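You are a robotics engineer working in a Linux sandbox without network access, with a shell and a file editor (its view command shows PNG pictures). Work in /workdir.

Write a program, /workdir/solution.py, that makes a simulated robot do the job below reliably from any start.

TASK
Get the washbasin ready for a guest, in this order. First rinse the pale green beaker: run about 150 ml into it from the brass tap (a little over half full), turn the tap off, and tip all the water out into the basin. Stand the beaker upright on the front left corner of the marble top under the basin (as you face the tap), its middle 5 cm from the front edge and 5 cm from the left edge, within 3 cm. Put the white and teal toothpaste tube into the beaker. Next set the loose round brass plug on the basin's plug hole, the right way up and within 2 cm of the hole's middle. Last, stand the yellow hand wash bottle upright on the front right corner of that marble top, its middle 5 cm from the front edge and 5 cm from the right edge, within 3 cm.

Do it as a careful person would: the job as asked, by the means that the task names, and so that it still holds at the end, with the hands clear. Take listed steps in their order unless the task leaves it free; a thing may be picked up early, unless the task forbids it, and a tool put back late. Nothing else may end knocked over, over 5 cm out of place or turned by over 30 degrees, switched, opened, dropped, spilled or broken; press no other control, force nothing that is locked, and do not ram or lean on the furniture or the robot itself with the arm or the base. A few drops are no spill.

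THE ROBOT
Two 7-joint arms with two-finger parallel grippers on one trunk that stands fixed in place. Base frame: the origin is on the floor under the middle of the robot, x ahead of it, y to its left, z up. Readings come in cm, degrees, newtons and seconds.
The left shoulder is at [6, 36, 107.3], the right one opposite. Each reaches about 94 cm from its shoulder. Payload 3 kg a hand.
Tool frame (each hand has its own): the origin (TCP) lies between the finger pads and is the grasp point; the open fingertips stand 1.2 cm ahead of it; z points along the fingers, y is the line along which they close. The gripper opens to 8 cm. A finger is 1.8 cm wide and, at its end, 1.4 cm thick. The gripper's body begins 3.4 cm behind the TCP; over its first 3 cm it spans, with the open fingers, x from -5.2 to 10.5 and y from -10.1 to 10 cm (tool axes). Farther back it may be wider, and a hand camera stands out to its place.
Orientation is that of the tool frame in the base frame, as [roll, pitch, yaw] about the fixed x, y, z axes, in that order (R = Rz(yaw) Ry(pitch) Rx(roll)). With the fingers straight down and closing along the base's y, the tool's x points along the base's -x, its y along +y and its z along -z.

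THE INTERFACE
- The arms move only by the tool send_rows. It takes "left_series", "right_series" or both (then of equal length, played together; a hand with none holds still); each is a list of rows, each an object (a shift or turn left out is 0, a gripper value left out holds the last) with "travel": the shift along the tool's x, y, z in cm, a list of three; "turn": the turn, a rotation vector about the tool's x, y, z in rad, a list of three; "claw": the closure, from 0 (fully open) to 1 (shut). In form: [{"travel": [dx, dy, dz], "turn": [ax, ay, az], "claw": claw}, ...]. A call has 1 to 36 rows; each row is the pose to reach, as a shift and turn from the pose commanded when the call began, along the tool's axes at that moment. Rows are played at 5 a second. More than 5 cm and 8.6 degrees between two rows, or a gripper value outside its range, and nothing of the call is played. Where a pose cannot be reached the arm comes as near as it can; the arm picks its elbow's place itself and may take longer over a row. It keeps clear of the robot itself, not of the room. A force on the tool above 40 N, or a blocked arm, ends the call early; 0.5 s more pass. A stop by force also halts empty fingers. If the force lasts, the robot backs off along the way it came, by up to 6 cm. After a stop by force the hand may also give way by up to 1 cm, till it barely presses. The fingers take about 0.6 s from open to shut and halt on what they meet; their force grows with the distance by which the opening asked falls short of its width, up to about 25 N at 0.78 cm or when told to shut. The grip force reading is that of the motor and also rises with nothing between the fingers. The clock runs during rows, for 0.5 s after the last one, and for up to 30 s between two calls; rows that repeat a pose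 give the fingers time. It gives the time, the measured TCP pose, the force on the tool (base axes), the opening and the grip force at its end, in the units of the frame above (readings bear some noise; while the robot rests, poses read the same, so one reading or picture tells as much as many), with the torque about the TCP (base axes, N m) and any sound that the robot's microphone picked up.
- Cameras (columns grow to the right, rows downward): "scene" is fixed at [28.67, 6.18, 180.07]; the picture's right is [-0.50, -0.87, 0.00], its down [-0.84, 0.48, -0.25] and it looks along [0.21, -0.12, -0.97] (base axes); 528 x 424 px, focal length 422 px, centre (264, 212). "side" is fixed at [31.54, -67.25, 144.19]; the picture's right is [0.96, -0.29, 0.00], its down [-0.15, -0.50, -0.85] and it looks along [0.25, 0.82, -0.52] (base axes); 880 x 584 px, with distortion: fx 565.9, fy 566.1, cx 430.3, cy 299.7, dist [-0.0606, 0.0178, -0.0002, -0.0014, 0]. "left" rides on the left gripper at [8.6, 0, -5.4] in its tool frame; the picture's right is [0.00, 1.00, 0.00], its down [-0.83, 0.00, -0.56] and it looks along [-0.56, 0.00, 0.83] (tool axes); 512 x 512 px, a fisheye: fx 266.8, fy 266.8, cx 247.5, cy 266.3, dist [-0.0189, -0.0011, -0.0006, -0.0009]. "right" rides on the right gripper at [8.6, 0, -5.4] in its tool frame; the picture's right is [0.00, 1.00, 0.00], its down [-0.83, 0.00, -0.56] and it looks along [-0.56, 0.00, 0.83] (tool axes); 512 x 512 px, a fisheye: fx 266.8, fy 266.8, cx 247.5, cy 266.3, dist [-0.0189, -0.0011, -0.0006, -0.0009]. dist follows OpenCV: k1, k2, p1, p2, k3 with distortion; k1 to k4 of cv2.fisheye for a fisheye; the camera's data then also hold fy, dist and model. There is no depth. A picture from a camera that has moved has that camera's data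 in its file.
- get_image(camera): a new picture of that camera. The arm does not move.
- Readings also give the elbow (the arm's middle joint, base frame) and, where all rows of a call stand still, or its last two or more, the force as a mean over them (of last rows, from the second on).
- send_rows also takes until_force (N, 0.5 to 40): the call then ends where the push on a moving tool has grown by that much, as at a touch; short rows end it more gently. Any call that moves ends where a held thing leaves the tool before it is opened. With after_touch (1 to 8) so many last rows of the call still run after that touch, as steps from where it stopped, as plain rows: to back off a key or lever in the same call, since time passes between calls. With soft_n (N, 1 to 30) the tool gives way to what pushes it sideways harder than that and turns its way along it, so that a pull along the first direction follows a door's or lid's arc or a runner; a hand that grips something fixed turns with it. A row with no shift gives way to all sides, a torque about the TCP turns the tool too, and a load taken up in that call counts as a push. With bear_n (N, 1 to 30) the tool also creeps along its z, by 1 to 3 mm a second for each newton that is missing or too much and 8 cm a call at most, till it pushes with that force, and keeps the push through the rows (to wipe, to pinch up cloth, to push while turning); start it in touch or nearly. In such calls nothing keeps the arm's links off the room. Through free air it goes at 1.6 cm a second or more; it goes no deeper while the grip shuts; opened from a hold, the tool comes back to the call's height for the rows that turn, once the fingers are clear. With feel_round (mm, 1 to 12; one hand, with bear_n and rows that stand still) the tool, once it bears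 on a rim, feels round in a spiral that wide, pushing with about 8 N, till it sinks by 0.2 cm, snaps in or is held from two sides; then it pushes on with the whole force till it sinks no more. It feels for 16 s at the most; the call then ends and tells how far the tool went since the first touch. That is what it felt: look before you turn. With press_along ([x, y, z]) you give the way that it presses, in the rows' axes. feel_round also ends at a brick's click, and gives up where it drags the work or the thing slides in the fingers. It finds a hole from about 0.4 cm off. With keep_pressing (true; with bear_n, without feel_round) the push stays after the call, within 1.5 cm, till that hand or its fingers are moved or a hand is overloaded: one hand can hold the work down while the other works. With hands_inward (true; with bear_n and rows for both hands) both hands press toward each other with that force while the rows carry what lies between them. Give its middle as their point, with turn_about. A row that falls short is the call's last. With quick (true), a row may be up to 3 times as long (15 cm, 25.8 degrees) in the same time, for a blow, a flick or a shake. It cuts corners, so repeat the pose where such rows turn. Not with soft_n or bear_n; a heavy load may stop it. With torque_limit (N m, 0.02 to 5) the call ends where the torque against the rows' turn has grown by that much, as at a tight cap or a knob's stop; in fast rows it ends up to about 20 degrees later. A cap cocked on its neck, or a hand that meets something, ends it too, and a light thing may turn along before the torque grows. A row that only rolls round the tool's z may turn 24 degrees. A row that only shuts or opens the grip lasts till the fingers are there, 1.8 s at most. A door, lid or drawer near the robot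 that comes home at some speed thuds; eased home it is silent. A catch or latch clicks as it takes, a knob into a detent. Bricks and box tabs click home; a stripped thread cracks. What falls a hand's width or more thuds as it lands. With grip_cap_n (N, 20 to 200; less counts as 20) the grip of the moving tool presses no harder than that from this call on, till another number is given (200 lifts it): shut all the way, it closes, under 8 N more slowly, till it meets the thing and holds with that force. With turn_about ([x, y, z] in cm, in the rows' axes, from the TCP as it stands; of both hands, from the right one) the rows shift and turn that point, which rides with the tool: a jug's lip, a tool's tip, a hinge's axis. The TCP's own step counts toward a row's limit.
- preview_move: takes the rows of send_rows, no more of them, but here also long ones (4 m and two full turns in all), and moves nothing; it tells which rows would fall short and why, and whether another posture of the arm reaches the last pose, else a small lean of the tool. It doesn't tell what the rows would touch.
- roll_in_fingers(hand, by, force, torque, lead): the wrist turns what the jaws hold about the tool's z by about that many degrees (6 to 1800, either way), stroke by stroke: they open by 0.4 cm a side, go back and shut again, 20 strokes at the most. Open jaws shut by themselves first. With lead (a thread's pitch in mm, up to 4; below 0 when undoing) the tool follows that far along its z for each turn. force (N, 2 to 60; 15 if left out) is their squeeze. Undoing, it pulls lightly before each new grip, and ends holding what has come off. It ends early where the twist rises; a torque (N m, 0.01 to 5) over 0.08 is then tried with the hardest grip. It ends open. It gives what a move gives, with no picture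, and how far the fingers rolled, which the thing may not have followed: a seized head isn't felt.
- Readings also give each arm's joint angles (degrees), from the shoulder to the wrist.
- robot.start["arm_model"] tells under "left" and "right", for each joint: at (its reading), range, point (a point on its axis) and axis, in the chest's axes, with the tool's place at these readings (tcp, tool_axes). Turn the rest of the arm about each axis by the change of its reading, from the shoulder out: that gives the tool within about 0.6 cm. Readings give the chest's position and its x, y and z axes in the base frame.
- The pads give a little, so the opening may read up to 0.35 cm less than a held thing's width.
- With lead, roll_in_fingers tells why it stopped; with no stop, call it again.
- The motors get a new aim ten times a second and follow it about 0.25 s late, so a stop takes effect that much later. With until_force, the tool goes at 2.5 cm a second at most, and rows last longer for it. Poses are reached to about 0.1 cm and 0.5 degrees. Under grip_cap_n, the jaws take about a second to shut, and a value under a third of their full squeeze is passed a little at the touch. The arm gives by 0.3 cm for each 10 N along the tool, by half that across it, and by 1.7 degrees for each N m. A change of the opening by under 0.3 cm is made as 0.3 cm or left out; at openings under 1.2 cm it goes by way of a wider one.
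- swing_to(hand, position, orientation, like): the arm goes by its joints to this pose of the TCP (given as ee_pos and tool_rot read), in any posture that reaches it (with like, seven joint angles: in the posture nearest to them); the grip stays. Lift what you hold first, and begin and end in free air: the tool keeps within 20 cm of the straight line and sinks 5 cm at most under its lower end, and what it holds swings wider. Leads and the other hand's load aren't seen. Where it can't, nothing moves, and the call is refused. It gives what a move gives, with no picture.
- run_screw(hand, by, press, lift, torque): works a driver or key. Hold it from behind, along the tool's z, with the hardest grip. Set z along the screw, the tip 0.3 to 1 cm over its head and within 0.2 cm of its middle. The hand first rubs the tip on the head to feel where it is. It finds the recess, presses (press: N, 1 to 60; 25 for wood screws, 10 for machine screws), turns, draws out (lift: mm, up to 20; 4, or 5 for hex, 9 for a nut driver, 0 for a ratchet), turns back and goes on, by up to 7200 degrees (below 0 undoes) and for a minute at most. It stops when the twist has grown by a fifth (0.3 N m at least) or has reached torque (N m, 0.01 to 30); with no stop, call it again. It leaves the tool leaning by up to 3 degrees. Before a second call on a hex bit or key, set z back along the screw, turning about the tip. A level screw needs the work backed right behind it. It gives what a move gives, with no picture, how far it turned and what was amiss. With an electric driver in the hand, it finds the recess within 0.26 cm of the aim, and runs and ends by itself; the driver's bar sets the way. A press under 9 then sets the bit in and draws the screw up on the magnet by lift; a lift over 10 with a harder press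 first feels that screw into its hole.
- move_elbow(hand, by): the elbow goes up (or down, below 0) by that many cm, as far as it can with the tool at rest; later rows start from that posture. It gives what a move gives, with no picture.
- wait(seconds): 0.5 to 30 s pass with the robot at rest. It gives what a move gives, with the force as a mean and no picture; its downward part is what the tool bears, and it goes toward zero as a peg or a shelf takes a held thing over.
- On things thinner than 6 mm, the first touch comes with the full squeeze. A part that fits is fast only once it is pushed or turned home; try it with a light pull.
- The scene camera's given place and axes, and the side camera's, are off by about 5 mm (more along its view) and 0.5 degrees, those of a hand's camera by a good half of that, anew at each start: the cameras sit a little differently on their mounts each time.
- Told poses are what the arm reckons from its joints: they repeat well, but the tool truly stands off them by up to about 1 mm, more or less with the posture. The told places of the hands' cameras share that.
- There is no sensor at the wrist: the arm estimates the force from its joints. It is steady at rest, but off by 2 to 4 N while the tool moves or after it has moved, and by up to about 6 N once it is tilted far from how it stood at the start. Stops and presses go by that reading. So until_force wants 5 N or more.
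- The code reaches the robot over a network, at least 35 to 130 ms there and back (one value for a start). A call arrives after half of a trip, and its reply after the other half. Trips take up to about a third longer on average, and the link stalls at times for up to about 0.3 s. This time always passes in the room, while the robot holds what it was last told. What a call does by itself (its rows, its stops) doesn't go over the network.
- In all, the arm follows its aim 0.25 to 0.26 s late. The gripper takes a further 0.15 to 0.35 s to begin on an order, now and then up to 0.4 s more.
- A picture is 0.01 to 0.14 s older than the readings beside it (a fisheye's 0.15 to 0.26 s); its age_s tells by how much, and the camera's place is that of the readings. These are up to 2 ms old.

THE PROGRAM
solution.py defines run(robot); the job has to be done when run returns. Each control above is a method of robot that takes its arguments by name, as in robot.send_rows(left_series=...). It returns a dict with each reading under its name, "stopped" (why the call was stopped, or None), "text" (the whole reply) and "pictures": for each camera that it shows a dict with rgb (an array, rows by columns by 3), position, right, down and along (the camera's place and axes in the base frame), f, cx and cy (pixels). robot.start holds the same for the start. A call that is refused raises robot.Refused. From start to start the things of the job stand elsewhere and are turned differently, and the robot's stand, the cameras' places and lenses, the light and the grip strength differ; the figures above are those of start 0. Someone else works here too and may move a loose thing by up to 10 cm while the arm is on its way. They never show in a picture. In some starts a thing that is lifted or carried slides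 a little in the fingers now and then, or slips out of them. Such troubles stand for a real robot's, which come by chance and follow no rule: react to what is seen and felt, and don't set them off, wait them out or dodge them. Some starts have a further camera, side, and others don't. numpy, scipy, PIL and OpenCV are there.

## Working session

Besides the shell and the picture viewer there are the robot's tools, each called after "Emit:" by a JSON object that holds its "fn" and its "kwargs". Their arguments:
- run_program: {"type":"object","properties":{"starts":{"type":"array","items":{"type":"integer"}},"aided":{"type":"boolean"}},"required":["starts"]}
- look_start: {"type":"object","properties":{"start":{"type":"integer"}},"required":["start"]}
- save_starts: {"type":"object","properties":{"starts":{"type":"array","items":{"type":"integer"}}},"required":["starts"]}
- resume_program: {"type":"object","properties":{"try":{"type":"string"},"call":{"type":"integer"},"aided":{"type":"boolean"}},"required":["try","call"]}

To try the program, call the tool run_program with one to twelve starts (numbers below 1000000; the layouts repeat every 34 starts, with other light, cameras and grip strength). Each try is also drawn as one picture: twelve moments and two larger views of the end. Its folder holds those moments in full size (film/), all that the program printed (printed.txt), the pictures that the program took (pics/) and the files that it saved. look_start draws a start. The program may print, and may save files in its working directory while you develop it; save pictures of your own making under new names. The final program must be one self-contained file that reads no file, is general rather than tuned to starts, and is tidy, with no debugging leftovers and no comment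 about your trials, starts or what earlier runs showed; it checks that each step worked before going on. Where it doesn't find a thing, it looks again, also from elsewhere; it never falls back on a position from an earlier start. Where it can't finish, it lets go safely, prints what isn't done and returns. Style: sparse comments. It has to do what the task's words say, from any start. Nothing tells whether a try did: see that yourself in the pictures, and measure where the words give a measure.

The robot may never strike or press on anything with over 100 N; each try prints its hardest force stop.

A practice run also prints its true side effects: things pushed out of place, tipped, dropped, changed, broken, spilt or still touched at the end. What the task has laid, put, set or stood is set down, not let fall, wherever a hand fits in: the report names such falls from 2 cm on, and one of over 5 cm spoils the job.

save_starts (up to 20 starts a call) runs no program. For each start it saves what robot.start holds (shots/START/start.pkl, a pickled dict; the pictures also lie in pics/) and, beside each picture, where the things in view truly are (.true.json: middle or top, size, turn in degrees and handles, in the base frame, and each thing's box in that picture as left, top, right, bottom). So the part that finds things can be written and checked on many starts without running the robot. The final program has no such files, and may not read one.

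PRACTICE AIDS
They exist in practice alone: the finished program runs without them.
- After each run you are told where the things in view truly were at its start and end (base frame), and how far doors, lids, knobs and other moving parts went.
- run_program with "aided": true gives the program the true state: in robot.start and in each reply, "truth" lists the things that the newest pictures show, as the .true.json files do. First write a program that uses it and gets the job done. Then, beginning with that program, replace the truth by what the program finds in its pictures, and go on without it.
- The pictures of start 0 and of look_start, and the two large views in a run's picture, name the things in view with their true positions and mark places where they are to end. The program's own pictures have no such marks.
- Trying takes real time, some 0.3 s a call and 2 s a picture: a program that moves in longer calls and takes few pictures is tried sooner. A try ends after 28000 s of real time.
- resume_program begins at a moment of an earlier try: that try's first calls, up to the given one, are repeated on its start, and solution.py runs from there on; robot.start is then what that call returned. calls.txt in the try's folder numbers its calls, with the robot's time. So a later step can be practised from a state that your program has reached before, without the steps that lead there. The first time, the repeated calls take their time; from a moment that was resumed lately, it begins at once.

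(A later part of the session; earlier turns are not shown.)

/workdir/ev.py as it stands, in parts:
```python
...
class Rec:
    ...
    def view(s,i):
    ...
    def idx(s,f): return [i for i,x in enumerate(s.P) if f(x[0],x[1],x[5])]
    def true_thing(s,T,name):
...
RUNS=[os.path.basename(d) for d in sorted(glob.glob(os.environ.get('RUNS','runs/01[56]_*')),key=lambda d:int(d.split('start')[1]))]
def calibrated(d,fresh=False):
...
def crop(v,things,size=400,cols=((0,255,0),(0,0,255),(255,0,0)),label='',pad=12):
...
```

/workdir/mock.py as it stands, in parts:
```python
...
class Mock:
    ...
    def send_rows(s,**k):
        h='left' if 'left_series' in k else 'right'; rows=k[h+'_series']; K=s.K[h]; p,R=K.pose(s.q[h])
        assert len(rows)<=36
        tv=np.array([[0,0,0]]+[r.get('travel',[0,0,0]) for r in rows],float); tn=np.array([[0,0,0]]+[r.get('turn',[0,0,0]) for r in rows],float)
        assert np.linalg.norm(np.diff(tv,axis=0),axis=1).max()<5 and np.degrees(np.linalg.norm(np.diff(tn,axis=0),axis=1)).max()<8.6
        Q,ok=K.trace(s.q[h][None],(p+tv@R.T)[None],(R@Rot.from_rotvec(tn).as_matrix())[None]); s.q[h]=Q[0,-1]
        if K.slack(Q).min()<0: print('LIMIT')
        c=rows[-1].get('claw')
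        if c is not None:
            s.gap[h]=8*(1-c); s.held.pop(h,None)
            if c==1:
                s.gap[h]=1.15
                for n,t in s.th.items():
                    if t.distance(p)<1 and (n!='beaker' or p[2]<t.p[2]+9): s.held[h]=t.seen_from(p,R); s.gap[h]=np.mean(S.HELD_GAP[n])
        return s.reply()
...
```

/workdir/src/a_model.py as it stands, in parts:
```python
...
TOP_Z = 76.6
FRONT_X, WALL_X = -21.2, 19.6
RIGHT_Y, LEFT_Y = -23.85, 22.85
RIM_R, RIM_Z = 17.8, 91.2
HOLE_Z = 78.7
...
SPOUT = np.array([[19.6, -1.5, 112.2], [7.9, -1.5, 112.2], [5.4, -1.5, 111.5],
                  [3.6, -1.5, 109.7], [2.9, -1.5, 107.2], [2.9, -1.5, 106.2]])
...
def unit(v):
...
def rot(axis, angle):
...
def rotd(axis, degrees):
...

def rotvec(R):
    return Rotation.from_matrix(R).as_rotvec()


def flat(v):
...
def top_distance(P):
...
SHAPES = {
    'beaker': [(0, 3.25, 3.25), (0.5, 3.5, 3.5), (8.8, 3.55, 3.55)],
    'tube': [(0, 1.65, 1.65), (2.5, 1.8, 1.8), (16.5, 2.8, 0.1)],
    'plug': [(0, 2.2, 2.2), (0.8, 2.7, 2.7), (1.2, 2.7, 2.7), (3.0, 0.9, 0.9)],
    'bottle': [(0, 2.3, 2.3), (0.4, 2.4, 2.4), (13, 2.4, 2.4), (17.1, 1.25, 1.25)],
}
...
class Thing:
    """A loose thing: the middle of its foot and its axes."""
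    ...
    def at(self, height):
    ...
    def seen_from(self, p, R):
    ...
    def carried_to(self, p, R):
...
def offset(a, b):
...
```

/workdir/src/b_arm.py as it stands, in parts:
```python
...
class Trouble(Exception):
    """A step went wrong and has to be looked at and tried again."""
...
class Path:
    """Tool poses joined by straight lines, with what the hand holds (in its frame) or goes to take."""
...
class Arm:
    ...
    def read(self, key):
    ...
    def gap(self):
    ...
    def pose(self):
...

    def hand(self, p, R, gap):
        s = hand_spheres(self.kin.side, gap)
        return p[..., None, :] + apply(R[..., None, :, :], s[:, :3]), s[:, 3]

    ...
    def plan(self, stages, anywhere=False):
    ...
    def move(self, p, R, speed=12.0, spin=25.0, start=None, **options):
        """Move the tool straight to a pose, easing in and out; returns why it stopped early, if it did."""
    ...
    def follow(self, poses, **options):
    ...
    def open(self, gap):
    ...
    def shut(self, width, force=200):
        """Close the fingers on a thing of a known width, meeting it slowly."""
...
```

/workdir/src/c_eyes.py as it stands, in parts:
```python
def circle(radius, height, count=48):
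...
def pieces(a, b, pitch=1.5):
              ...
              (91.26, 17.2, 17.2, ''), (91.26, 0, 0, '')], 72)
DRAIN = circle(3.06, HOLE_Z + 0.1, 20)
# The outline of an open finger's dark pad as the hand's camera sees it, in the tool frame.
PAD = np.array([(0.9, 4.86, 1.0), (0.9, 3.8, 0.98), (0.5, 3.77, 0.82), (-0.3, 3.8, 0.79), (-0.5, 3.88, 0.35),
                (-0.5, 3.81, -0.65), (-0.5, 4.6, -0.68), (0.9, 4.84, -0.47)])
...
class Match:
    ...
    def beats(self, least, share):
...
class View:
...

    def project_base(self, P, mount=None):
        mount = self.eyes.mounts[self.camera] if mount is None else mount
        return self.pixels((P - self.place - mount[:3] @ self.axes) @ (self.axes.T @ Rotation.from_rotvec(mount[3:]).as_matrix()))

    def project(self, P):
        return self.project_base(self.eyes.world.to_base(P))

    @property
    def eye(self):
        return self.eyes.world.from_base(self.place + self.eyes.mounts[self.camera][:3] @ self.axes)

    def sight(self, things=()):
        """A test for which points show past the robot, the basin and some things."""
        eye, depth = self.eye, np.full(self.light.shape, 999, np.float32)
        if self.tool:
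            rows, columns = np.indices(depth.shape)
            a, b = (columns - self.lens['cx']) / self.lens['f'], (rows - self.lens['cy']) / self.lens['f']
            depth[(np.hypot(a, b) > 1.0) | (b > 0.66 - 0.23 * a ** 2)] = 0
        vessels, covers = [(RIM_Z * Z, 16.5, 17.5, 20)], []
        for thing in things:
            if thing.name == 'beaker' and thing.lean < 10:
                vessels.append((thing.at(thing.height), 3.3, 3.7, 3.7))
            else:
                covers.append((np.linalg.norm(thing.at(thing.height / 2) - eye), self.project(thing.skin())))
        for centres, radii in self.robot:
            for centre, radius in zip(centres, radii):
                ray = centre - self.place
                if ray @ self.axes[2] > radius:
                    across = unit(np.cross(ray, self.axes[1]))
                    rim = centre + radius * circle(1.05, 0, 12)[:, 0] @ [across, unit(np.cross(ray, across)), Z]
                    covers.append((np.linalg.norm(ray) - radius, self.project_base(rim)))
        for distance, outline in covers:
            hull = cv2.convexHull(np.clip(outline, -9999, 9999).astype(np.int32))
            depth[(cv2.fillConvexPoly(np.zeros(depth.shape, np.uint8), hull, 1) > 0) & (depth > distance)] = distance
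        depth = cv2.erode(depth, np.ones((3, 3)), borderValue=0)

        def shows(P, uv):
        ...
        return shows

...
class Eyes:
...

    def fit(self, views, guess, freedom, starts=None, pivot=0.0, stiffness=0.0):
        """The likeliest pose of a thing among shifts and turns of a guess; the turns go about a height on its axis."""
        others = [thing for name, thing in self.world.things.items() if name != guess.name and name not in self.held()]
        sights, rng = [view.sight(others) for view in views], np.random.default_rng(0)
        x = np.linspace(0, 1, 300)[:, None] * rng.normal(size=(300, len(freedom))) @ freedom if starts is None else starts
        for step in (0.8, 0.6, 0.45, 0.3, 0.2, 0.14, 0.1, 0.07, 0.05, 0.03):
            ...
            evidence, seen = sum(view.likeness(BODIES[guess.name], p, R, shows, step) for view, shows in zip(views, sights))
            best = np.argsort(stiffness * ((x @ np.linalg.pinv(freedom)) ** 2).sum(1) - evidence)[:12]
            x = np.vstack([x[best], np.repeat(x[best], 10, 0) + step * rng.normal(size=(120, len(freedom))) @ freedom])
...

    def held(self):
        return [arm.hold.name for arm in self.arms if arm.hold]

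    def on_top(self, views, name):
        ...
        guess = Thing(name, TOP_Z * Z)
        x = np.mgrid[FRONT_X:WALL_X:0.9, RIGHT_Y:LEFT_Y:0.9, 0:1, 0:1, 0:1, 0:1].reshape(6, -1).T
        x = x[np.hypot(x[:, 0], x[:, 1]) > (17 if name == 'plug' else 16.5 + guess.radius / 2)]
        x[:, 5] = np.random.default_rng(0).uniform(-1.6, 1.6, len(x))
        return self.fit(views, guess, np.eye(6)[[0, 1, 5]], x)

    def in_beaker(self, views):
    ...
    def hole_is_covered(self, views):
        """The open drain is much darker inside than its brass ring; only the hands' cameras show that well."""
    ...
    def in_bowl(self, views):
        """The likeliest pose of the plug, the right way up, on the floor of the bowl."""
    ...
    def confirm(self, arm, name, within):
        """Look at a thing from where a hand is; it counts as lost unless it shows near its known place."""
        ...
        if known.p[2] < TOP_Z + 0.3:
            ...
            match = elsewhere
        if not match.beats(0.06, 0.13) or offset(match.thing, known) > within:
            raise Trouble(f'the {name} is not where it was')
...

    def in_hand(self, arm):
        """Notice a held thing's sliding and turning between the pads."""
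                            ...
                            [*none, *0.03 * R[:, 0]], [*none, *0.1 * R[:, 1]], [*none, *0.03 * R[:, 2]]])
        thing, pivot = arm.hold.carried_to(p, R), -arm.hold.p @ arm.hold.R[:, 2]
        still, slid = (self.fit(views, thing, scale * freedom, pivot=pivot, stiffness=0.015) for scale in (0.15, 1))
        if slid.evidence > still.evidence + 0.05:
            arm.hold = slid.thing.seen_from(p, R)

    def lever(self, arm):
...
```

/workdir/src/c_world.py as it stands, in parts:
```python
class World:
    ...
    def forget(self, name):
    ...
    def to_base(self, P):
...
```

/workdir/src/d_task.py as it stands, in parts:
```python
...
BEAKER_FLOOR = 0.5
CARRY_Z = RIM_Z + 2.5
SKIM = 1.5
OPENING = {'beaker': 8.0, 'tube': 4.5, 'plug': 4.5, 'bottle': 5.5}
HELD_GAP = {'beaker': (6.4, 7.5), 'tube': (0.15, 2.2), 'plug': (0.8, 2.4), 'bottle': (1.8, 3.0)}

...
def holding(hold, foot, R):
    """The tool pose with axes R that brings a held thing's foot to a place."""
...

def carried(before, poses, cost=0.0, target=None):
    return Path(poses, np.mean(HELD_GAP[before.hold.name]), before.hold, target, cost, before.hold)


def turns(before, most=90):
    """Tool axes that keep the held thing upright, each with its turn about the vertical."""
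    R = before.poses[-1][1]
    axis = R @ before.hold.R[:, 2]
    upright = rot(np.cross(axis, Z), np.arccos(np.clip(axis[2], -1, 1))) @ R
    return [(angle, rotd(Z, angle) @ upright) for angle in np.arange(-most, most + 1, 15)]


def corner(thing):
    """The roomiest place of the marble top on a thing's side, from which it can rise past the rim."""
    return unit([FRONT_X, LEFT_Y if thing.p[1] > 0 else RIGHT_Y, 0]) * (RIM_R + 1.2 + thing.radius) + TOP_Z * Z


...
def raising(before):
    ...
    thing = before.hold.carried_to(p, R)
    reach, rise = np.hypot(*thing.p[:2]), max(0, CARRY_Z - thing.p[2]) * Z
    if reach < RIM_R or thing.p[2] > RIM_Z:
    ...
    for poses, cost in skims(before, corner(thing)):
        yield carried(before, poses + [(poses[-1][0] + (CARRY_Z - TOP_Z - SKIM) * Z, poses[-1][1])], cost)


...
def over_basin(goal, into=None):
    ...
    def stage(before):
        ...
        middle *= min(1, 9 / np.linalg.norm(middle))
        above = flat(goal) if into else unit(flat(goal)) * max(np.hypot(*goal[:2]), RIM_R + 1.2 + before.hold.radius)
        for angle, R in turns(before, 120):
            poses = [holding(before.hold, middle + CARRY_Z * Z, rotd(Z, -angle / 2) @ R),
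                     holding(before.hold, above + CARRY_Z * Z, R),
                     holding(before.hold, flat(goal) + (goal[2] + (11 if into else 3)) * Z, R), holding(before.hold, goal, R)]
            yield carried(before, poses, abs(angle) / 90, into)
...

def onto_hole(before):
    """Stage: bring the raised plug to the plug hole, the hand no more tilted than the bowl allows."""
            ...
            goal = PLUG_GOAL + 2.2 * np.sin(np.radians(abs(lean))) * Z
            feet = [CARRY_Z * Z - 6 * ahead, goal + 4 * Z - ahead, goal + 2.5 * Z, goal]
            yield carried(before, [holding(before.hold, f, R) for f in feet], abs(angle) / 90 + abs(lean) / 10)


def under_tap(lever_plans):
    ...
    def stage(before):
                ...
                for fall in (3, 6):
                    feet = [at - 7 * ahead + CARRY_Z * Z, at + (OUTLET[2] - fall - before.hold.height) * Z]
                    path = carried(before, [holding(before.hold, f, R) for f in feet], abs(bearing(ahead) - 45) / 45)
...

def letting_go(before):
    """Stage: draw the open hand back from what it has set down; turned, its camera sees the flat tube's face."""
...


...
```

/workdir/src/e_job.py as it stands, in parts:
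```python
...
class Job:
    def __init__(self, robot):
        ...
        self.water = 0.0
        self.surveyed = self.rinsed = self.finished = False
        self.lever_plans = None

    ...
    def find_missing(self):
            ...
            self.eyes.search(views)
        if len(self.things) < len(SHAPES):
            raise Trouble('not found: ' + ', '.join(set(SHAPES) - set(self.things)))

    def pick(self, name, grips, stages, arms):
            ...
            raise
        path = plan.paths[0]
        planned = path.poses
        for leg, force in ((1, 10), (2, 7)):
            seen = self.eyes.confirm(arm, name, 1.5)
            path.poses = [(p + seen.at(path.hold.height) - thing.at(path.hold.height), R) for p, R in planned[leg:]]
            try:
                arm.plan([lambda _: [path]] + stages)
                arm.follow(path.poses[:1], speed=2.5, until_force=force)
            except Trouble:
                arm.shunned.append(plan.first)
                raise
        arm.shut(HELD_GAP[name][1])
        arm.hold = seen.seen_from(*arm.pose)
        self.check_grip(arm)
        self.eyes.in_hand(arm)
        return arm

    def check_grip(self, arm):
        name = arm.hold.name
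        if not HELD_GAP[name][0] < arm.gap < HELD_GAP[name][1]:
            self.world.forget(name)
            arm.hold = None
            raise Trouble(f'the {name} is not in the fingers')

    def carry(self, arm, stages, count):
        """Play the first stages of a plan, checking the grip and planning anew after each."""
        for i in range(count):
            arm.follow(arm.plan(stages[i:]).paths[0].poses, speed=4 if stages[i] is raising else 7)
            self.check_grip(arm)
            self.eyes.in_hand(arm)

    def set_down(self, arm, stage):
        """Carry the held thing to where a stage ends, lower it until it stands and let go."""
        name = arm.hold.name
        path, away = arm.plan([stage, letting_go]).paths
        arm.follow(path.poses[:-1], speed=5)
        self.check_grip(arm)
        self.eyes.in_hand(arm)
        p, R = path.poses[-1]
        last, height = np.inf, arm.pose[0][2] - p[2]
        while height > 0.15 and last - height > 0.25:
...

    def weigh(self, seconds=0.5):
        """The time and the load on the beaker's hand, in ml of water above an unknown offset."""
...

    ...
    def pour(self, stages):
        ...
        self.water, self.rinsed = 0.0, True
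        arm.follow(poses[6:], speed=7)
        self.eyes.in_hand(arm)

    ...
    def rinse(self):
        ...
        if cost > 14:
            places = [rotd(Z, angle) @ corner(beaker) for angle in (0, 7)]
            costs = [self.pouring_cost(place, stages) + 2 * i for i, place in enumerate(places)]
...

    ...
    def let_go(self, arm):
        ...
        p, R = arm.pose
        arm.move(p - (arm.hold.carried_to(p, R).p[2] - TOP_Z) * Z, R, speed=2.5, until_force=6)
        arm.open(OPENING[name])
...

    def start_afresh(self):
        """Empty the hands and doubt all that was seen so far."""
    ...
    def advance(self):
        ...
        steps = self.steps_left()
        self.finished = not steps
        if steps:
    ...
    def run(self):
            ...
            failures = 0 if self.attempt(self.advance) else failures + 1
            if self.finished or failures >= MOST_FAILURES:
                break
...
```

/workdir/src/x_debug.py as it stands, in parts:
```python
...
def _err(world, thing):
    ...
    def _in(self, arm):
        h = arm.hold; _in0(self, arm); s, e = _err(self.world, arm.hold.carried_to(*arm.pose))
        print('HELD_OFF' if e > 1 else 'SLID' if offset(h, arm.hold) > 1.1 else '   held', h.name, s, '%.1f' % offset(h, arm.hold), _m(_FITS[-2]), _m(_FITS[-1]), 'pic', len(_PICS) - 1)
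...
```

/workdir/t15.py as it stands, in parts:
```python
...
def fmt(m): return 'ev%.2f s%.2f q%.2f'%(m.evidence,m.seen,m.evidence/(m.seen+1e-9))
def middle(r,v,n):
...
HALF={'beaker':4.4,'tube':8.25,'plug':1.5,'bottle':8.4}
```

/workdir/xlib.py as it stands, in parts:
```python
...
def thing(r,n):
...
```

```bash
cd /workdir && python - <<'E'
from t15 import *
r=calibrated('017_start160')
t=S.Thing('plug',np.array([21.7,-8.3,76.6])); g=S.Thing('plug',np.array([0,0,78.7]))
ims=[]
for i in (40,41):
    v=r.view(i); ims.append(crop(v,[t],pad=50,label=str(i))); ims.append(crop(v,[g],pad=30,label=str(i)))
cv2.imwrite('v/a.png',np.hstack(ims))
V=[r.view(40),r.view(41)]
print(r.e.hole_is_covered(V), fmt(r.e.in_bowl(V)), r.e.in_bowl(V).thing.p)
E
sed -n '28,56p' runs/017_start165/log.txt | cut -c1-200
```

```text
False ev0.03 s2.00 q0.01 [ 9.26 -7.16 80.52]
   any beaker 5 ev1.33 s3.17 [-15.4  19.   76.6] lean 0 err [ 0.2 -0.   0. ] true tilt 0
   any bottle 5 ev1.70 s3.81 [ 10.5 -20.7  76.6] lean 0 err [-0.  -0.2  0. ] true tilt 0
   any plug 5 ev1.89 s3.90 [ -6.5 -20.4  76.6] lean 0 err [ 0. -0.  0.] true tilt 0
   any tube 5 ev1.01 s2.90 [-16.5 -19.5  76.6] lean 0 err [-0.  -0.1  0. ] true tilt 0
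#29 56.6 travel<park<choose l [-10.1  35.8 110.9] q [-43 -29  26 138  28  76 -87] F [0.7, 0.3, -2.0] gap 8.0 0.1 dq 2.0   
#30 58.2 travel<park<choose l [-13.9  42.7 114.5] q [-44 -31  18 135  19  83 -58] F [1.3, -1.1, -2.6] gap 8.0 0.0 dq 0.4   
#31 59.8 travel<park<choose l [-19.4  49.1 117.9] q [-44 -33   9 133   9  89 -29] F [-0.1, 1.1, -0.9] gap 8.0 0.1 dq 0.7   
#32 62.1 travel<park<choose l [-26.5  54.7 120.9] q [-45 -35   0 130   0  95   0] F [-0.2, 1.2, -0.6] gap 8.0 0.0 dq 0.2   
  plan right cost 24.43 t 32.4 [(-171, 82, 0.0), (-171, 82, 0.0), (174, 82, 1.1), (-171, 82, 1.2), (-171, 82, 0.0), (-171, 82, 0.0)]
  plan right cost 17.32 t 29.9 [(-167, 82, 0.0), (-167, 82, 0.0), (-167, 82, 0.7), (178, 82, 1.2), (-167, 82, 0.2), (-167, 82, 0.0)]
  plan right cost 20.23 t 39.0 [(-160, 82, 0.0), (-160, 82, 5.0), (-175, 82, 0.9), (170, 82, 1.2), (-160, 82, 0.3), (-160, 82, 0.0)]
  plan left cost 5.07 t 5.3 [(-96, 30, 1.0), (-81, 30, 0.2), (-81, 30, 0.0)]
#33 88.9 travel<pick<move_along_top l [-19.7  50.1 114.6] q [-45 -30   8 135  10  86 -29] F [-0.7, 1.5, -1.8] gap 8.0 0.0 dq 1.4   
#34 90.4 travel<pick<move_along_top l [-15.1  44.7 108.3] q [-44 -26  14 141  20  78 -56] F [0.2, 1.0, -1.6] gap 8.0 0.0 dq 0.9   
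#35 92.0 travel<pick<move_along_top l [-12.8  39.1 102. ] q [-39 -21  18 147  28  68 -83] F [1.3, 1.2, -0.6] gap 8.0 0.1 dq 2.7   
#36 93.5 travel<pick<move_along_top l [-12.5  33.8  96. ] q [ -38  -16   25  152   38   60 -111] F [0.5, -0.6, -1.8] gap 8.0 0.1 dq 2.6   
#37 95.0 travel<pick<move_along_top l [-14.3  29.2  90.6] q [ -36  -12   31  158   47   51 -139] F [0.9, 1.6, -0.4] gap 8.0 0.0 dq 3.4   
   confirm beaker ev0.44 s1.00 [-15.4  19.3  76.6] lean 0 err [0.1 0.3 0. ] true tilt 0 | top ev0.45 s1.00 [-15.8  19.3  76.6] pic 9
  plan left cost 4.41 t 0.1 [(-96, 30, 1.0), (-81, 30, 0.2), (-81, 30, 0.0)]
#39 99.2 pick<move_along_top<rinse l [-14.9  24.6  87.1] q [ -31   -6   35  159   56   42 -140] F [1.1, 0.3, -0.9] gap 8.0 0.1    
   confirm beaker ev0.45 s0.97 [-15.3  19.4  76.6] lean 0 err [0.2 0.4 0. ] true tilt 0 | top ev0.44 s0.98 [-15.7  18.3  76.6] pic 10
  plan left cost 4.39 t 0.1 [(-96, 30, 1.0), (-81, 30, 0.2), (-81, 30, 0.0)]
#41 103.3 pick<move_along_top<rinse l [-15.3  19.7  84. ] q [ -26    2   39  158   64   32 -142] F [-0.7, 1.5, -1.2] gap 8.0 0.0    
#42 105.3 shut<pick<move_along_top l [-15.3  19.7  84. ] q [ -26    2   39  158   64   32 -142] F [-0.4, -0.4, -0.8] gap 6.97 44.0    
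   held beaker [-15.3  19.4  76.6] lean 0 err [ 0.   0.4 -0. ] true tilt 0 0.0 ev0.34 s0.78 ev0.38 s0.82 pic 11
  plan left cost 2.99 t 0.1 [(-81, 30, 0.2), (-81, 30, 0.0)]
#44 107.5 set_down<move_along_top<rinse l [-15.3  19.7  85.4] q [ -26   -2   39  159   63   35 -140] F [0.1, 0.4, -3.2] gap 6.97 44.7    
#45 109.3 set_down<move_along_top<rinse l [-15.4  16.8  85.6] q [ -21   -2   43  160   81   27 -134] F [-0.6, 1.0, -3.8] gap 6.97 43.8    
   held beaker [-15.1  16.2  78.2] lean 1 err [0.1 0.2 0.1] true tilt 0 0.4 ev0.34 s0.78 ev0.40 s0.81 pic 12
```

View /workdir/v/a.png

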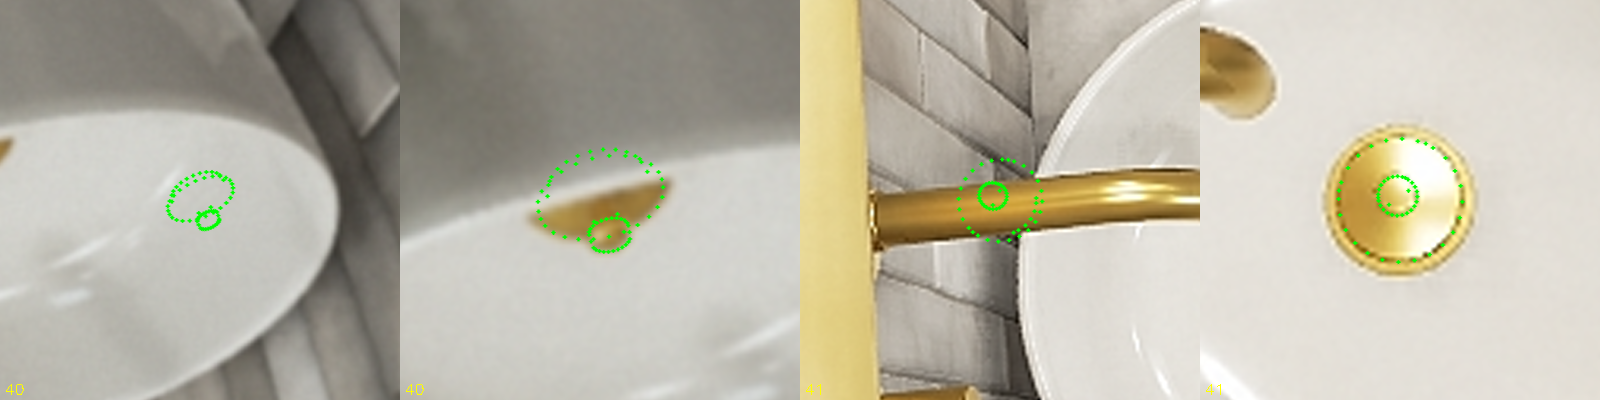

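```bash
cd /workdir && python - <<'E'
import re
p='src/c_eyes.py'; s=open(p).read()
s=s.replace('''DRAIN = circle(3.06, HOLE_Z + 0.1, 20)
''','''DRAIN = circle(3.06, HOLE_Z + 0.1, 20)
SPOUT_SPOTS = np.vstack([pieces(a, b, 1)[:, 0] for a, b in zip(SPOUT, SPOUT[1:])] + [SPOUT[-1]])
''')
s=s.replace('''    def sight(self, things=()):
        """A test for which points show past the robot, the basin and some things."""''','''    def sight(self, things=(), spheres=()):
        """A test for which points show past the robot, the basin, some things and some spheres."""''')
s=s.replace('''        for centres, radii in self.robot:
''','''        for centres, radii in (*self.robot, *spheres):
''')
s=s.replace('''    def fit(self, views, guess, freedom, starts=None, pivot=0.0, stiffness=0.0):
        """The likeliest pose of a thing among shifts and turns of a guess; the turns go about a height on its axis."""
        others = [thing for name, thing in self.world.things.items() if name != guess.name and name not in self.held()]
        sights, rng = [view.sight(others) for view in views], np.random.default_rng(0)
''','''    def fit(self, views, guess, freedom, starts=None, pivot=0.0, stiffness=0.0, possible=None):
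        """The likeliest pose of a thing among shifts and turns of a guess; the turns go about a height on its axis."""
        others = [thing for name, thing in {**self.world.things, **self.held()}.items() if name != guess.name]
        spout = self.world.to_base(SPOUT_SPOTS), np.full(len(SPOUT_SPOTS), 1.2)
        sights, rng = [view.sight(others, [spout]) for view in views], np.random.default_rng(0)
''')
s=s.replace('''            best = np.argsort(stiffness''','''            if possible:
                evidence[~possible(p)] = -1
            best = np.argsort(stiffness''')
s=s.replace('''        return [arm.hold.name for arm in self.arms if arm.hold]
''','''        return {arm.hold.name: arm.hold.carried_to(*arm.pose) for arm in self.arms if arm.hold}
''')
s=s.replace('''        x = np.mgrid[FRONT_X:WALL_X:0.9, RIGHT_Y:LEFT_Y:0.9, 0:1, 0:1, 0:1, 0:1].reshape(6, -1).T
        x = x[np.hypot(x[:, 0], x[:, 1]) > (17 if name == 'plug' else 16.5 + guess.radius / 2)]
        x[:, 5] = np.random.default_rng(0).uniform(-1.6, 1.6, len(x))
        return self.fit(views, guess, np.eye(6)[[0, 1, 5]], x)
''','''
        def possible(p):
            beside_basin = np.hypot(p[:, 0], p[:, 1]) > (17 if name == 'plug' else 16.5 + guess.radius / 2)
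            return beside_basin & (top_distance(p) < 0.3) & (p[:, 0] < WALL_X - 1)

        x = np.mgrid[FRONT_X:WALL_X:0.9, RIGHT_Y:LEFT_Y:0.9, 0:1, 0:1, 0:1, 0:1].reshape(6, -1).T
        x = x[possible(guess.p + x[:, :3])]
        x[:, 5] = np.random.default_rng(0).uniform(-1.6, 1.6, len(x))
        return self.fit(views, guess, np.eye(6)[[0, 1, 5]], x, possible=possible)
''')
s=s.replace("match.beats(0.06, 0.13)","match.beats(0.11, 0.2)")
s=s.replace('''        still, slid = (self.fit(views, thing, scale * freedom, pivot=pivot, stiffness=0.015) for scale in (0.15, 1))
        if slid.evidence > still.evidence + 0.05:
            arm.hold = slid.thing.seen_from(p, R)
''','''        matches = [self.fit(views, thing, scale * freedom, pivot=pivot, stiffness=0.015) for scale in (0.15, 1, 2.5)]
        best = np.argmax([match.evidence - doubt for match, doubt in zip(matches, (0, 0.05, 0.1))])
        if best:
            arm.hold = matches[best].thing.seen_from(p, R)
''')
open(p,'w').write(s)
E
cat > t31.py <<'E'
# replay of in_hand
from t15 import *
import multiprocessing as mp
def one(d):
    r=calibrated(d); out=[]; e=r.e; arms={a.name:a for a in e.arms}
    fits=[]; f0=e.fit
    def fit(*a,**k): m=f0(*a,**k); fits.append(m); return m
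    e.fit=fit
    for i in r.idx(lambda n,c,ch:'in_hand' in ch):
        v=r.view(i); arm=arms[v.camera]; gap=arm.gap; tp=arm.pose[0]
        T={k:r.true_thing(v.truth,k) for k in NAME}; T={k:t for k,t in T.items() if t}
        if 'pick' in v.chain:
            for a in e.arms: a.hold=None
            k=min([k for k in T if S.HELD_GAP[k][0]<gap<S.HELD_GAP[k][1]],key=lambda k:np.linalg.norm(T[k].at(T[k].height*.85)-tp))
            t=T[k]
            if k=='tube':
                y=S.unit(S.flat(arm.pose[1][:,1])); t.R=np.stack([np.cross(y,S.Z),y,S.Z],1)
            arm.hold=t.seen_from(*arm.pose)
        if not arm.hold: continue
        k=arm.hold.name; r.w.things={n:t for n,t in T.items() if t.p[2]>70}
        if k=='tube' and hasattr(r.job,'check_grip') and os.environ.get('GAP'): r.job.check_grip(arm)
        e.snap=lambda c:v; fits.clear(); e.in_hand(arm)
        if k=='tube' and os.environ.get('GAP'): r.job.check_grip(arm)
        t=arm.hold.carried_to(*arm.pose); c,tilt=middle(r,v,k); er=t.at(HALF[k])-c
        out.append((d,i,k,er,t.lean,tilt,[(round(m.evidence,2)) for m in fits],round(fits[0].seen,2)))
    return out
if __name__=='__main__':
    with mp.Pool(2) as p: R=sum(p.map(one,RUNS,1),[])
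    pickle.dump(R,open('/tmp/t31.pkl','wb'))
    for k in NAME:
        a=np.array([[np.hypot(*x[3][:2]),abs(x[3][2]),abs(x[4]-x[5])] for x in R if x[2]==k]); print(k,len(a),np.nanpercentile(a,[50,90,98,100],axis=0).T.round(2).tolist())
    for x in R:
        if np.linalg.norm(x[3])>0.6 or abs(x[4]-x[5])>4.5 or x[6][-1]>max(x[6][0]+0.1,x[6][1]+0.05): print(x[0],x[1],x[2],x[3].round(1),round(x[4]),x[5],[float(y) for y in x[6]],x[7])
E
time RUNS='runs/01[5-7]_*' python t31.py
```

```text
beaker 205 [[0.06, 0.17, 0.26, 0.59], [0.03, 0.12, 0.2, 0.71], [0.29, 1.31, 2.97, 3.85]]
tube 110 [[0.04, 0.32, 0.5, 0.73], [0.02, 0.42, 0.92, 2.9], [0.1, 1.0, 2.03, 13.17]]
plug 112 [[0.06, 0.19, 1.67, 1.76], [0.03, 0.15, 2.38, 4.36], [0.59, 2.9, 8.71, 11.58]]
bottle 72 [[0.01, 0.08, 0.13, 0.18], [0.0, 0.05, 0.08, 0.08], [0.0, 0.27, 0.46, 0.55]]
015_start136 28 plug [-0.9 -1.1 -2.5] 4 11 [0.3, 0.37, 0.47] 0.87
015_start140 28 plug [-0.5 -1.7 -2.4] 4 16 [0.35, 0.39, 0.48] 0.74
015_start144 27 tube [-0.   0.   0.6] 0 0 [0.16, 0.19, 0.24] 0.52
016_start150 27 tube [-0.  -0.   0.7] 0 1 [0.18, 0.2, 0.2] 0.52
016_start151 33 plug [-1.2 -1.3 -2.4] 5 12 [0.4, 0.42, 0.5] 0.83
016_start154 21 tube [-0.4  0.1 -0.4] 2 1 [0.15, 0.21, 0.2] 0.56
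016_start154 22 tube [-0.4  0.2 -0.4] 2 0 [0.17, 0.2, 0.24] 0.57
016_start155 28 tube [0.  0.  0.8] 0 0 [0.13, 0.17, 0.21] 0.5
016_start156 22 tube [-0.4 -0.2  0.9] 1 1 [0.18, 0.2, 0.25] 0.58
016_start159 28 plug [-1.3 -1.2 -2.3] 3 12 [0.35, 0.42, 0.49] 0.84
017_start161 15 beaker [-0.2 -0.1  0. ] 6 5 [0.16, 0.28, 0.34] 0.69
017_start161 21 tube [-0.5  0.1  2.9] 0 1 [0.11, 0.13, 0.16] 0.45
017_start161 22 tube [0.5 0.1 0.2] 24 28 [-0.03, -0.02, 0.23] 0.43
017_start165 39 tube [0.1 0.  0.8] 0 1 [0.16, 0.18, 0.23] 0.53
017_start167 12 beaker [ 0.1 -0.1 -0. ] 1 3 [0.15, 0.21, 0.32] 0.8
017_start167 15 beaker [ 0.5  0.1 -0.7] 2 2 [0.2, 0.3, 0.29] 0.82
017_start167 16 beaker [ 0.6  0.  -0.6] 0 0 [0.3, 0.3, 0.36] 0.85
017_start167 22 tube [ 0.  -0.   0.8] 0 1 [0.14, 0.18, 0.23] 0.54
017_start169 28 plug [ 0.3  0.2 -4.4] 2 12 [0.27, 0.35, 0.43] 0.79
017_start184 22 tube [0.7 0.2 1.6] 13 0 [0.16, 0.2, 0.27] 0.51
real	3m23.468s
user	6m27.111s
sys	0m3.373s
```

```bash
cd /workdir && python - <<'E'
p='src/c_eyes.py'; s=open(p).read()
s=s.replace('''        matches = [self.fit(views, thing, scale * freedom, pivot=pivot, stiffness=0.015) for scale in (0.15, 1, 2.5)]
        best = np.argmax([match.evidence - doubt for match, doubt in zip(matches, (0, 0.05, 0.1))])
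        if best:
            arm.hold = matches[best].thing.seen_from(p, R)
''','''        best = self.fit(views, thing, 0.15 * freedom, pivot=pivot, stiffness=0.015)
        for scale in (1, 2.5):
            match = self.fit(views, thing, scale * freedom, pivot=pivot, stiffness=0.015)
            if match.evidence > best.evidence + 0.05:
                best, arm.hold = match, match.thing.seen_from(p, R)
            if best.beats(0.1, 0.3):
                break
''')
open(p,'w').write(s)

p='src/a_model.py'; s=open(p).read()
s=s.replace('''def rotvec(R):''','''def aligning(a, b, share=1.0):
    """The shortest turn from one direction to another, or a share of it."""
    return rot(np.cross(a, b), share * np.arccos(np.clip(a @ b, -1, 1)))


def rotvec(R):''')
open(p,'w').write(s)

p='src/d_task.py'; s=open(p).read()
s=s.replace('''CARRY_Z = RIM_Z + 2.5
''','''CARRY_Z = {'beaker': RIM_Z + 2.5, 'tube': RIM_Z + 4, 'plug': RIM_Z + 2.5, 'bottle': RIM_Z + 2.5}
''')
s=s.replace('''HELD_GAP = {''','''TUBE_TIP, TUBE_TAPER = 19.08, 0.225  # between the pads the tube is TAPER times as thick as they are below TIP
HELD_GAP = {''')
s=s.replace('''    axis = R @ before.hold.R[:, 2]
    upright = rot(np.cross(axis, Z), np.arccos(np.clip(axis[2], -1, 1))) @ R
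''','''    upright = aligning(R @ before.hold.R[:, 2], Z) @ R
''')
s=s.replace("max(0, CARRY_Z - thing.p[2]) * Z","max(0, CARRY_Z[thing.name] - thing.p[2]) * Z")
s=s.replace('''        yield carried(before, poses + [(poses[-1][0] + (CARRY_Z - TOP_Z - SKIM) * Z, poses[-1][1])], cost)''',
'''        p, R = poses[-1]
        yield carried(before, poses + [(p + (CARRY_Z[thing.name] - TOP_Z - SKIM) * Z, R)], cost)''')
s=s.replace('''        for angle, R in turns(before, 120):
            poses = [holding(before.hold, middle + CARRY_Z * Z, rotd(Z, -angle / 2) @ R),
                     holding(before.hold, above + CARRY_Z * Z, R),
''','''        high = CARRY_Z[before.hold.name] * Z
        for angle, R in turns(before, 120):
            poses = [holding(before.hold, middle + high, rotd(Z, -angle / 2) @ R), holding(before.hold, above + high, R),
''')
s=s.replace("feet = [CARRY_Z * Z - 6 * ahead,","feet = [CARRY_Z['plug'] * Z - 6 * ahead,")
s=s.replace("feet = [at - 7 * ahead + CARRY_Z * Z,","feet = [at - 7 * ahead + CARRY_Z['beaker'] * Z,")
s=s.replace('''def carried(before, poses''','''def closing_in(path, poses, thing):
    """Stage: the rest of a grasp, turned a little about the thing if that clears the basin better."""
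    def stage(_):
        for angle in (0, -4, 4, -8, 8):
            turn = rotd(Z, angle)
            turned = [(thing.p + turn @ (p - thing.p), turn @ R) for p, R in poses]
            yield Path(turned, path.gap, None, thing.name, abs(angle) / 4, path.hold)
    return stage


def carried(before, poses''')
s=s.replace('''def letting_go(before):''','''def settling(path, shift):
    """Stage: the last leg of a path, made good for what has slid or moved since it was planned."""
    def stage(before):
        for share in (1, 0.5, 0):
            poses = []
            for p, R in path.poses[-2:]:
                goal = path.hold.carried_to(p, R)
                awry = R @ before.hold.R[:, 2], goal.R[:, 2]
                poses.append(holding(before.hold, goal.p + shift, aligning(*awry, share) @ R))
            yield carried(before, poses, 30 * (1 - share) * np.linalg.norm(np.cross(*awry)), path.target)
    return stage


def letting_go(before):''')
open(p,'w').write(s)

p='src/e_job.py'; s=open(p).read()
old=s[s.index("        path = plan.paths[0]\n        planned = path.poses"):s.index("    def weigh(")]
new='''        path = plan.paths[0]
        for force in (10, 7):
            seen = self.eyes.confirm(arm, name, 1.5)
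            shift = seen.at(path.hold.height) - thing.at(path.hold.height)
            try:
                path = arm.plan([closing_in(path, [(p + shift, R) for p, R in path.poses[1:]], seen)] + stages).paths[0]
                arm.follow(path.poses[:1], speed=2.5, until_force=force)
            except Trouble:
                arm.shunned.append(plan.first)
                raise
            thing = seen
        arm.shut(HELD_GAP[name][1])
        arm.hold = thing.seen_from(*arm.pose)
        self.check_load(arm)
        return arm

    def check_grip(self, arm):
        """Tell from the opening whether the thing is still held, and where the fingers are on the tapering tube."""
        hold = arm.hold
        if not HELD_GAP[hold.name][0] < arm.gap < HELD_GAP[hold.name][1]:
            self.world.forget(hold.name)
            arm.hold = None
            raise Trouble(f'the {hold.name} is not in the fingers')
        if hold.name == 'tube':
            slide = TUBE_TIP - arm.gap / TUBE_TAPER + hold.p @ hold.R[:, 2]
            arm.hold = Thing('tube', hold.at(-slide), hold.R)

    def check_load(self, arm):
        self.check_grip(arm)
        self.eyes.in_hand(arm)
        self.check_grip(arm)

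    def convey(self, arm, path, poses, speed):
        """Follow poses of a path, making good after each leg what the load is felt to have slid."""
        for p, R in poses:
            for _ in range(2):
                hold = arm.hold
                arm.follow([(p + R @ (path.hold.p - hold.p), R)], speed=speed)
                self.check_grip(arm)
                if offset(hold, arm.hold) < 0.3:
                    break

    def carry(self, arm, stages, count):
        """Play the first stages of a plan, checking the grip and planning anew after each."""
        for i in range(count):
            path = arm.plan(stages[i:]).paths[0]
            self.convey(arm, path, path.poses, speed=4 if stages[i] is raising else 7)
            self.check_load(arm)

    def moved_vessel(self, arm, name):
        """How far the vessel under the held thing has moved; if it is gone, the thing is put back."""
        known = self.things[name]
        try:
            return self.eyes.confirm(arm, name, 1.5).p - known.p
        except Trouble:
            self.things[name] = known
            self.start_afresh()
            raise

    def set_down(self, arm, stage):
        """Carry the held thing to where a stage ends, lower it until it stands and let go."""
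        name, shift = arm.hold.name, 0
        path = arm.plan([stage, letting_go]).paths[0]
        self.convey(arm, path, path.poses[:-2], speed=5)
        if path.target:
            self.check_load(arm)
            shift = self.moved_vessel(arm, path.target)
            path = arm.plan([settling(path, shift), letting_go]).paths[0]
        self.convey(arm, path, path.poses[-2:-1], speed=5)
        self.check_load(arm)
        path, away = arm.plan([settling(path, 0), letting_go]).paths
        self.convey(arm, path, path.poses[:1], speed=3)
        p, R = path.poses[-1]
        last, height = np.inf, arm.hold.carried_to(*arm.pose).p[2] - path.hold.carried_to(p, R).p[2]
        while height > 0.15 and last - height > 0.25:
            goal, speed = (1.5, 2.5) if height > 2.2 else (-0.3, 1.0)
            arm.move(p + goal * Z, R, speed=speed, until_force=6)
            self.check_grip(arm)
            last, height = height, arm.pose[0][2] - p[2]
        if height > 2.5:
            arm.move(arm.pose[0] + 3 * Z, R, speed=4)
            raise Trouble(f'the {name} met something on its way down')
        shift = arm.pose[0] - p
        self.things[name] = path.hold.carried_to(p, R)
        arm.open(OPENING[name])
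        arm.hold = None
        for (p, R), speed in zip(away.poses, (4, 12)):
            arm.follow([(p + shift, R)], speed=speed)
        self.eyes.confirm(arm, name, 8)

'''
s=s.replace(old,new)
open(p,'w').write(s)
E
```

```text
(no output)
```

```bash
cd /workdir && python - <<'E'
p='src/e_job.py'; s=open(p).read()
old=s[s.index("    def set_down("):s.index("    def weigh(")]
new='''    def lower(self, arm, goal, R):
        """Lower the held thing until it stands at a goal."""
        last, height = np.inf, arm.load.p[2] - goal[2]
        while height > 0.15 and last - height > 0.25:
            above, speed = (1.5, 2.5) if height > 2.2 else (-0.3, 1.0)
            arm.move(*holding(arm.hold, goal + above * Z, R), speed=speed, until_force=6)
            self.check_grip(arm)
            last, height = height, arm.load.p[2] - goal[2]
        if height > 2.5:
            arm.move(arm.pose[0] + 3 * Z, R, speed=4)
            raise Trouble(f'the {arm.hold.name} met something on its way down')

    def set_down(self, arm, stage):
        """Carry the held thing to where a stage ends, stand it there and let go."""
        name = arm.hold.name
        path = arm.plan([stage, letting_go]).paths[0]
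        self.convey(arm, path, path.poses[:-1], speed=5)
        self.check_load(arm)
        moved = self.moved_vessel(arm, path.target) if path.target else 0
        path, away = arm.plan([settling(path, moved), letting_go]).paths
        self.convey(arm, path, path.poses[:1], speed=3)
        p, R = path.poses[-1]
        thing = path.hold.carried_to(p, R)
        self.lower(arm, thing.p, R)
        shift = arm.pose[0] - p
        arm.open(OPENING[name])
        self.things[name], arm.hold = thing, None
        for (p, R), speed in zip(away.poses, (4, 12)):
            arm.follow([(p + shift, R)], speed=speed)
        self.eyes.confirm(arm, name, 8)

'''
s=s.replace(old,new)
s=s.replace("self.surveyed = self.rinsed = self.finished = False","self.surveyed = self.rinsed = self.over = False")
s=s.replace("self.finished = not steps","self.over = not steps").replace("if self.finished or","if self.over or")
s=s.replace('''        if len(self.things) < len(SHAPES):
            raise Trouble('not found''','''        if len(self.things) < len(SHAPES):
            self.over = True
            raise Trouble('not found''')
s=s.replace("rotd(Z, angle) @ corner(beaker) for","rotd(Z, angle) @ corner(beaker, 1.7) for")
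s=s.replace("arm.move(p - (arm.hold.carried_to(p, R).p[2] - TOP_Z) * Z","arm.move(p - (arm.load.p[2] - TOP_Z) * Z")
s=s.replace('''        arm.follow(poses[6:], speed=7)
        self.eyes.in_hand(arm)''','''        arm.follow(poses[6:], speed=7)
        self.check_load(arm)''')
open(p,'w').write(s)

p='src/b_arm.py'; s=open(p).read()
s=s.replace('''    def hand(self, p, R, gap):''','''    @property
    def load(self):
        return self.hold.carried_to(*self.pose)

    def hand(self, p, R, gap):''')
open(p,'w').write(s)

p='src/c_eyes.py'; s=open(p).read()
s=s.replace("{arm.hold.name: arm.hold.carried_to(*arm.pose) for","{arm.hold.name: arm.load for")
s=s.replace("thing, pivot = arm.hold.carried_to(p, R), -arm","thing, pivot = arm.load, -arm")
open(p,'w').write(s)

p='src/d_task.py'; s=open(p).read()
s=s.replace('''def corner(thing):''','''def corner(thing, room=1.2):''').replace("* (RIM_R + 1.2 + thing.radius) + TOP_Z * Z","* (RIM_R + room + thing.radius) + TOP_Z * Z")
old=s[s.index("        above = flat(goal) if into else"):s.index("def onto_hole")]
new='''        high = CARRY_Z[before.hold.name] * Z
        outside = unit(flat(goal)) * max(np.hypot(*goal[:2]), RIM_R + 1.2 + before.hold.radius)
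        feet = [flat(goal) + high, goal] if into else [outside + high, goal + 3 * Z, goal]
        for angle, R in turns(before, 120):
            poses = [holding(before.hold, middle + high, rotd(Z, -angle / 2) @ R)] + [holding(before.hold, f, R) for f in feet]
            yield carried(before, poses, abs(angle) / 90, into)
    return stage


'''
s=s.replace(old,new)
old=s[s.index("def settling("):s.index("def letting_go")]
new='''def settling(path, shift):
    """Stage: the last leg of a path, made good for what has slid or moved since it was planned."""
    def stage(before):
        R, feet = path.poses[-1][1], [path.hold.carried_to(*pose).p + shift for pose in path.poses[-2:]]
        axes = R @ before.hold.R[:, 2], R @ path.hold.R[:, 2]
        for share in (1, 0.5, 0):
            awry = (1 - share) * np.degrees(np.linalg.norm(np.cross(*axes)))
            if awry < 8:
                poses = [holding(before.hold, f, aligning(*axes, share) @ R) for f in feet]
                yield carried(before, poses, awry / 2, path.target)
    return stage


'''
s=s.replace(old,new)
open(p,'w').write(s)

p='src/x_debug.py'; s=open(p).read()
s=s.replace("s, e = _err(self.world, arm.hold.carried_to(*arm.pose))","s, e = _err(self.world, arm.load)")
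open(p,'w').write(s)
p='mock.py'; s=open(p).read()
s=s.replace("s.gap[h]=np.mean(S.HELD_GAP[n])","s.gap[h]=np.mean(S.HELD_GAP[n]) if n!='tube' else S.TUBE_TAPER*(S.TUBE_TIP+s.held[h].p@s.held[h].R[:,2])")
open(p,'w').write(s)
E
sed -n '/^def over_basin/,/^def onto_hole/p' src/d_task.py
(python mock.py 2 6 14 16 25 > /tmp/m1.txt 2>&1 &) ; timeout 570 python mock.py 26 28 29 30 33 > /tmp/m2.txt 2>&1; sleep 5; cat /tmp/m1.txt /tmp/m2.txt | cut -c1-420
```

```text
def over_basin(goal, into=None):
    """Stage: carry a raised thing over the basin and lower it at a goal."""
    def stage(before):
        foot = before.hold.carried_to(*before.poses[-1]).p
        middle = flat(foot + goal) / 2
        middle *= min(1, 9 / np.linalg.norm(middle))
        high = CARRY_Z[before.hold.name] * Z
        outside = unit(flat(goal)) * max(np.hypot(*goal[:2]), RIM_R + 1.2 + before.hold.radius)
        feet = [flat(goal) + high, goal] if into else [outside + high, goal + 3 * Z, goal]
        for angle, R in turns(before, 120):
            poses = [holding(before.hold, middle + high, rotd(Z, -angle / 2) @ R)] + [holding(before.hold, f, R) for f in feet]
            yield carried(before, poses, abs(angle) / 90, into)
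    return stage


def onto_hole(before):
2  85s calls 159 r0.72 r0.99 l1.17 r16.60 r26.25 r30.92 r16.60 r13.76 r13.52 r13.06 r12.52 l6.63 r3.73 r0.40 r0.10 r1.04 r0.38 r0.30 r0.30 r0.20 r0.14 r4.96 r4.26 r4.25 r4.20 r4.06 r2.54 r2.80 r1.86 r1.85 r0.92 r0.09 l1.17  
6  104s calls 154 r0.69 r0.99 l1.17 r19.51 r26.27 r30.72 r19.51 r16.40 r16.24 r14.88 r13.73 l6.45 r4.46 r0.51 r0.09 r1.02 r0.44 r0.37 r0.36 r0.25 r0.16 r5.06 r4.27 r4.25 r4.20 r4.06 r2.54 r2.80 r1.86 r1.85 r0.92 r0.09 l1.17  
14  84s calls 154 r0.69 r0.99 l1.17 r26.40 r26.38 r30.95 r26.40 r20.56 r17.98 r17.48 r16.92 l6.40 r6.31 r0.64 r0.28 r1.10 r0.38 r0.32 r0.30 r0.20 r0.13 r5.89 r5.18 r5.17 r5.16 r5.07 r2.82 r3.22 r2.06 r2.05 r1.55 r0.08 l1.17  
16  89s calls 164 r0.70 r1.81 l0.53 r24.85 r17.70 r15.91 l12.75 r7.85 r5.94 r5.79 r3.34 r0.54 r18.70 r16.02 r15.29 r15.09 r13.92 l7.54 r6.52 r3.65 r1.54 r1.61 r1.11 r1.05 r1.05 r0.82 r0.60 r5.83 r5.14 r5.13 r4.94 r4.71 r3.02 f l4.05 l2.57 l2.56 l1.56 l0.07 l0.78  
26  87s calls 149 r0.72 r1.00 l1.16 r28.30 r26.30 r30.50 r28.30 r22.84 r21.57 r18.60 r15.77 l6.01 r8.50 r2.47 r2.24 r1.19 r0.32 r0.27 r0.26 r0.20 r0.13 r5.04 r4.27 r4.25 r4.20 r4.06 r2.54 r2.22 r1.41 r1.40 r1.09 r0.09 l1.17  
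28  75s calls 150 r0.70 r0.62 l0.90 r13.15 r13.15 r10.64 r10.62 r10.52 r10.15 l5.14 r3.11 r0.61 r0.36 r0.92 r0.34 r0.28 r0.27 r0.18 r0.12 r6.14 r5.24 r5.23 r4.77 r4.18 r2.31 r2.68 r1.61 r1.53 r1.04 r0.03 l0.68  
29  78s calls 170 r0.57 r0.82 l0.62 r24.85 r16.36 r17.80 l4.58 l2.17 l2.16 l2.04 l2.02 r16.28 r15.15 r14.73 r13.49 r8.69 l3.40 r5.81 r4.00 r1.39 r1.75 r0.54 r0.49 r0.48 r0.25 r0.15 r7.43 r6.70 r6.68 r6.67 r5.81 r3.50 r2.08 r1.62 r1.58 r1.58 r0.60 l0.63  
30  87s calls 170 r0.70 r1.81 l0.53 r24.67 r19.03 r15.72 l11.25 r7.49 r5.56 r5.40 r2.95 r0.11 r15.41 r11.16 r10.88 r10.10 r8.23 l4.85 r4.66 r1.29 r0.94 r1.75 r1.18 r1.12 r1.11 r0.87 r0.64 r5.92 r5.26 r5.24 r5.03 r4.79 r3.27 f l3.91 l2.43 l1.98 l1.39 l0.10 l0.81  
33  92s calls 169 r0.79 r0.73 l1.23 r25.97 r22.18 r18.29 l19.76 r8.11 r6.53 r6.19 r3.14 r0.08 r32.63 r23.78 r21.75 r21.32 r17.97 l5.86 r9.84 r6.06 r4.62 r2.01 r1.34 r1.28 r1.27 r0.82 r0.25 r5.65 r5.00 r4.99 r4.90 r4.50 r2.99 r2.80 r2.05 r2.03 r0.99 r0.04 l1.09  
```

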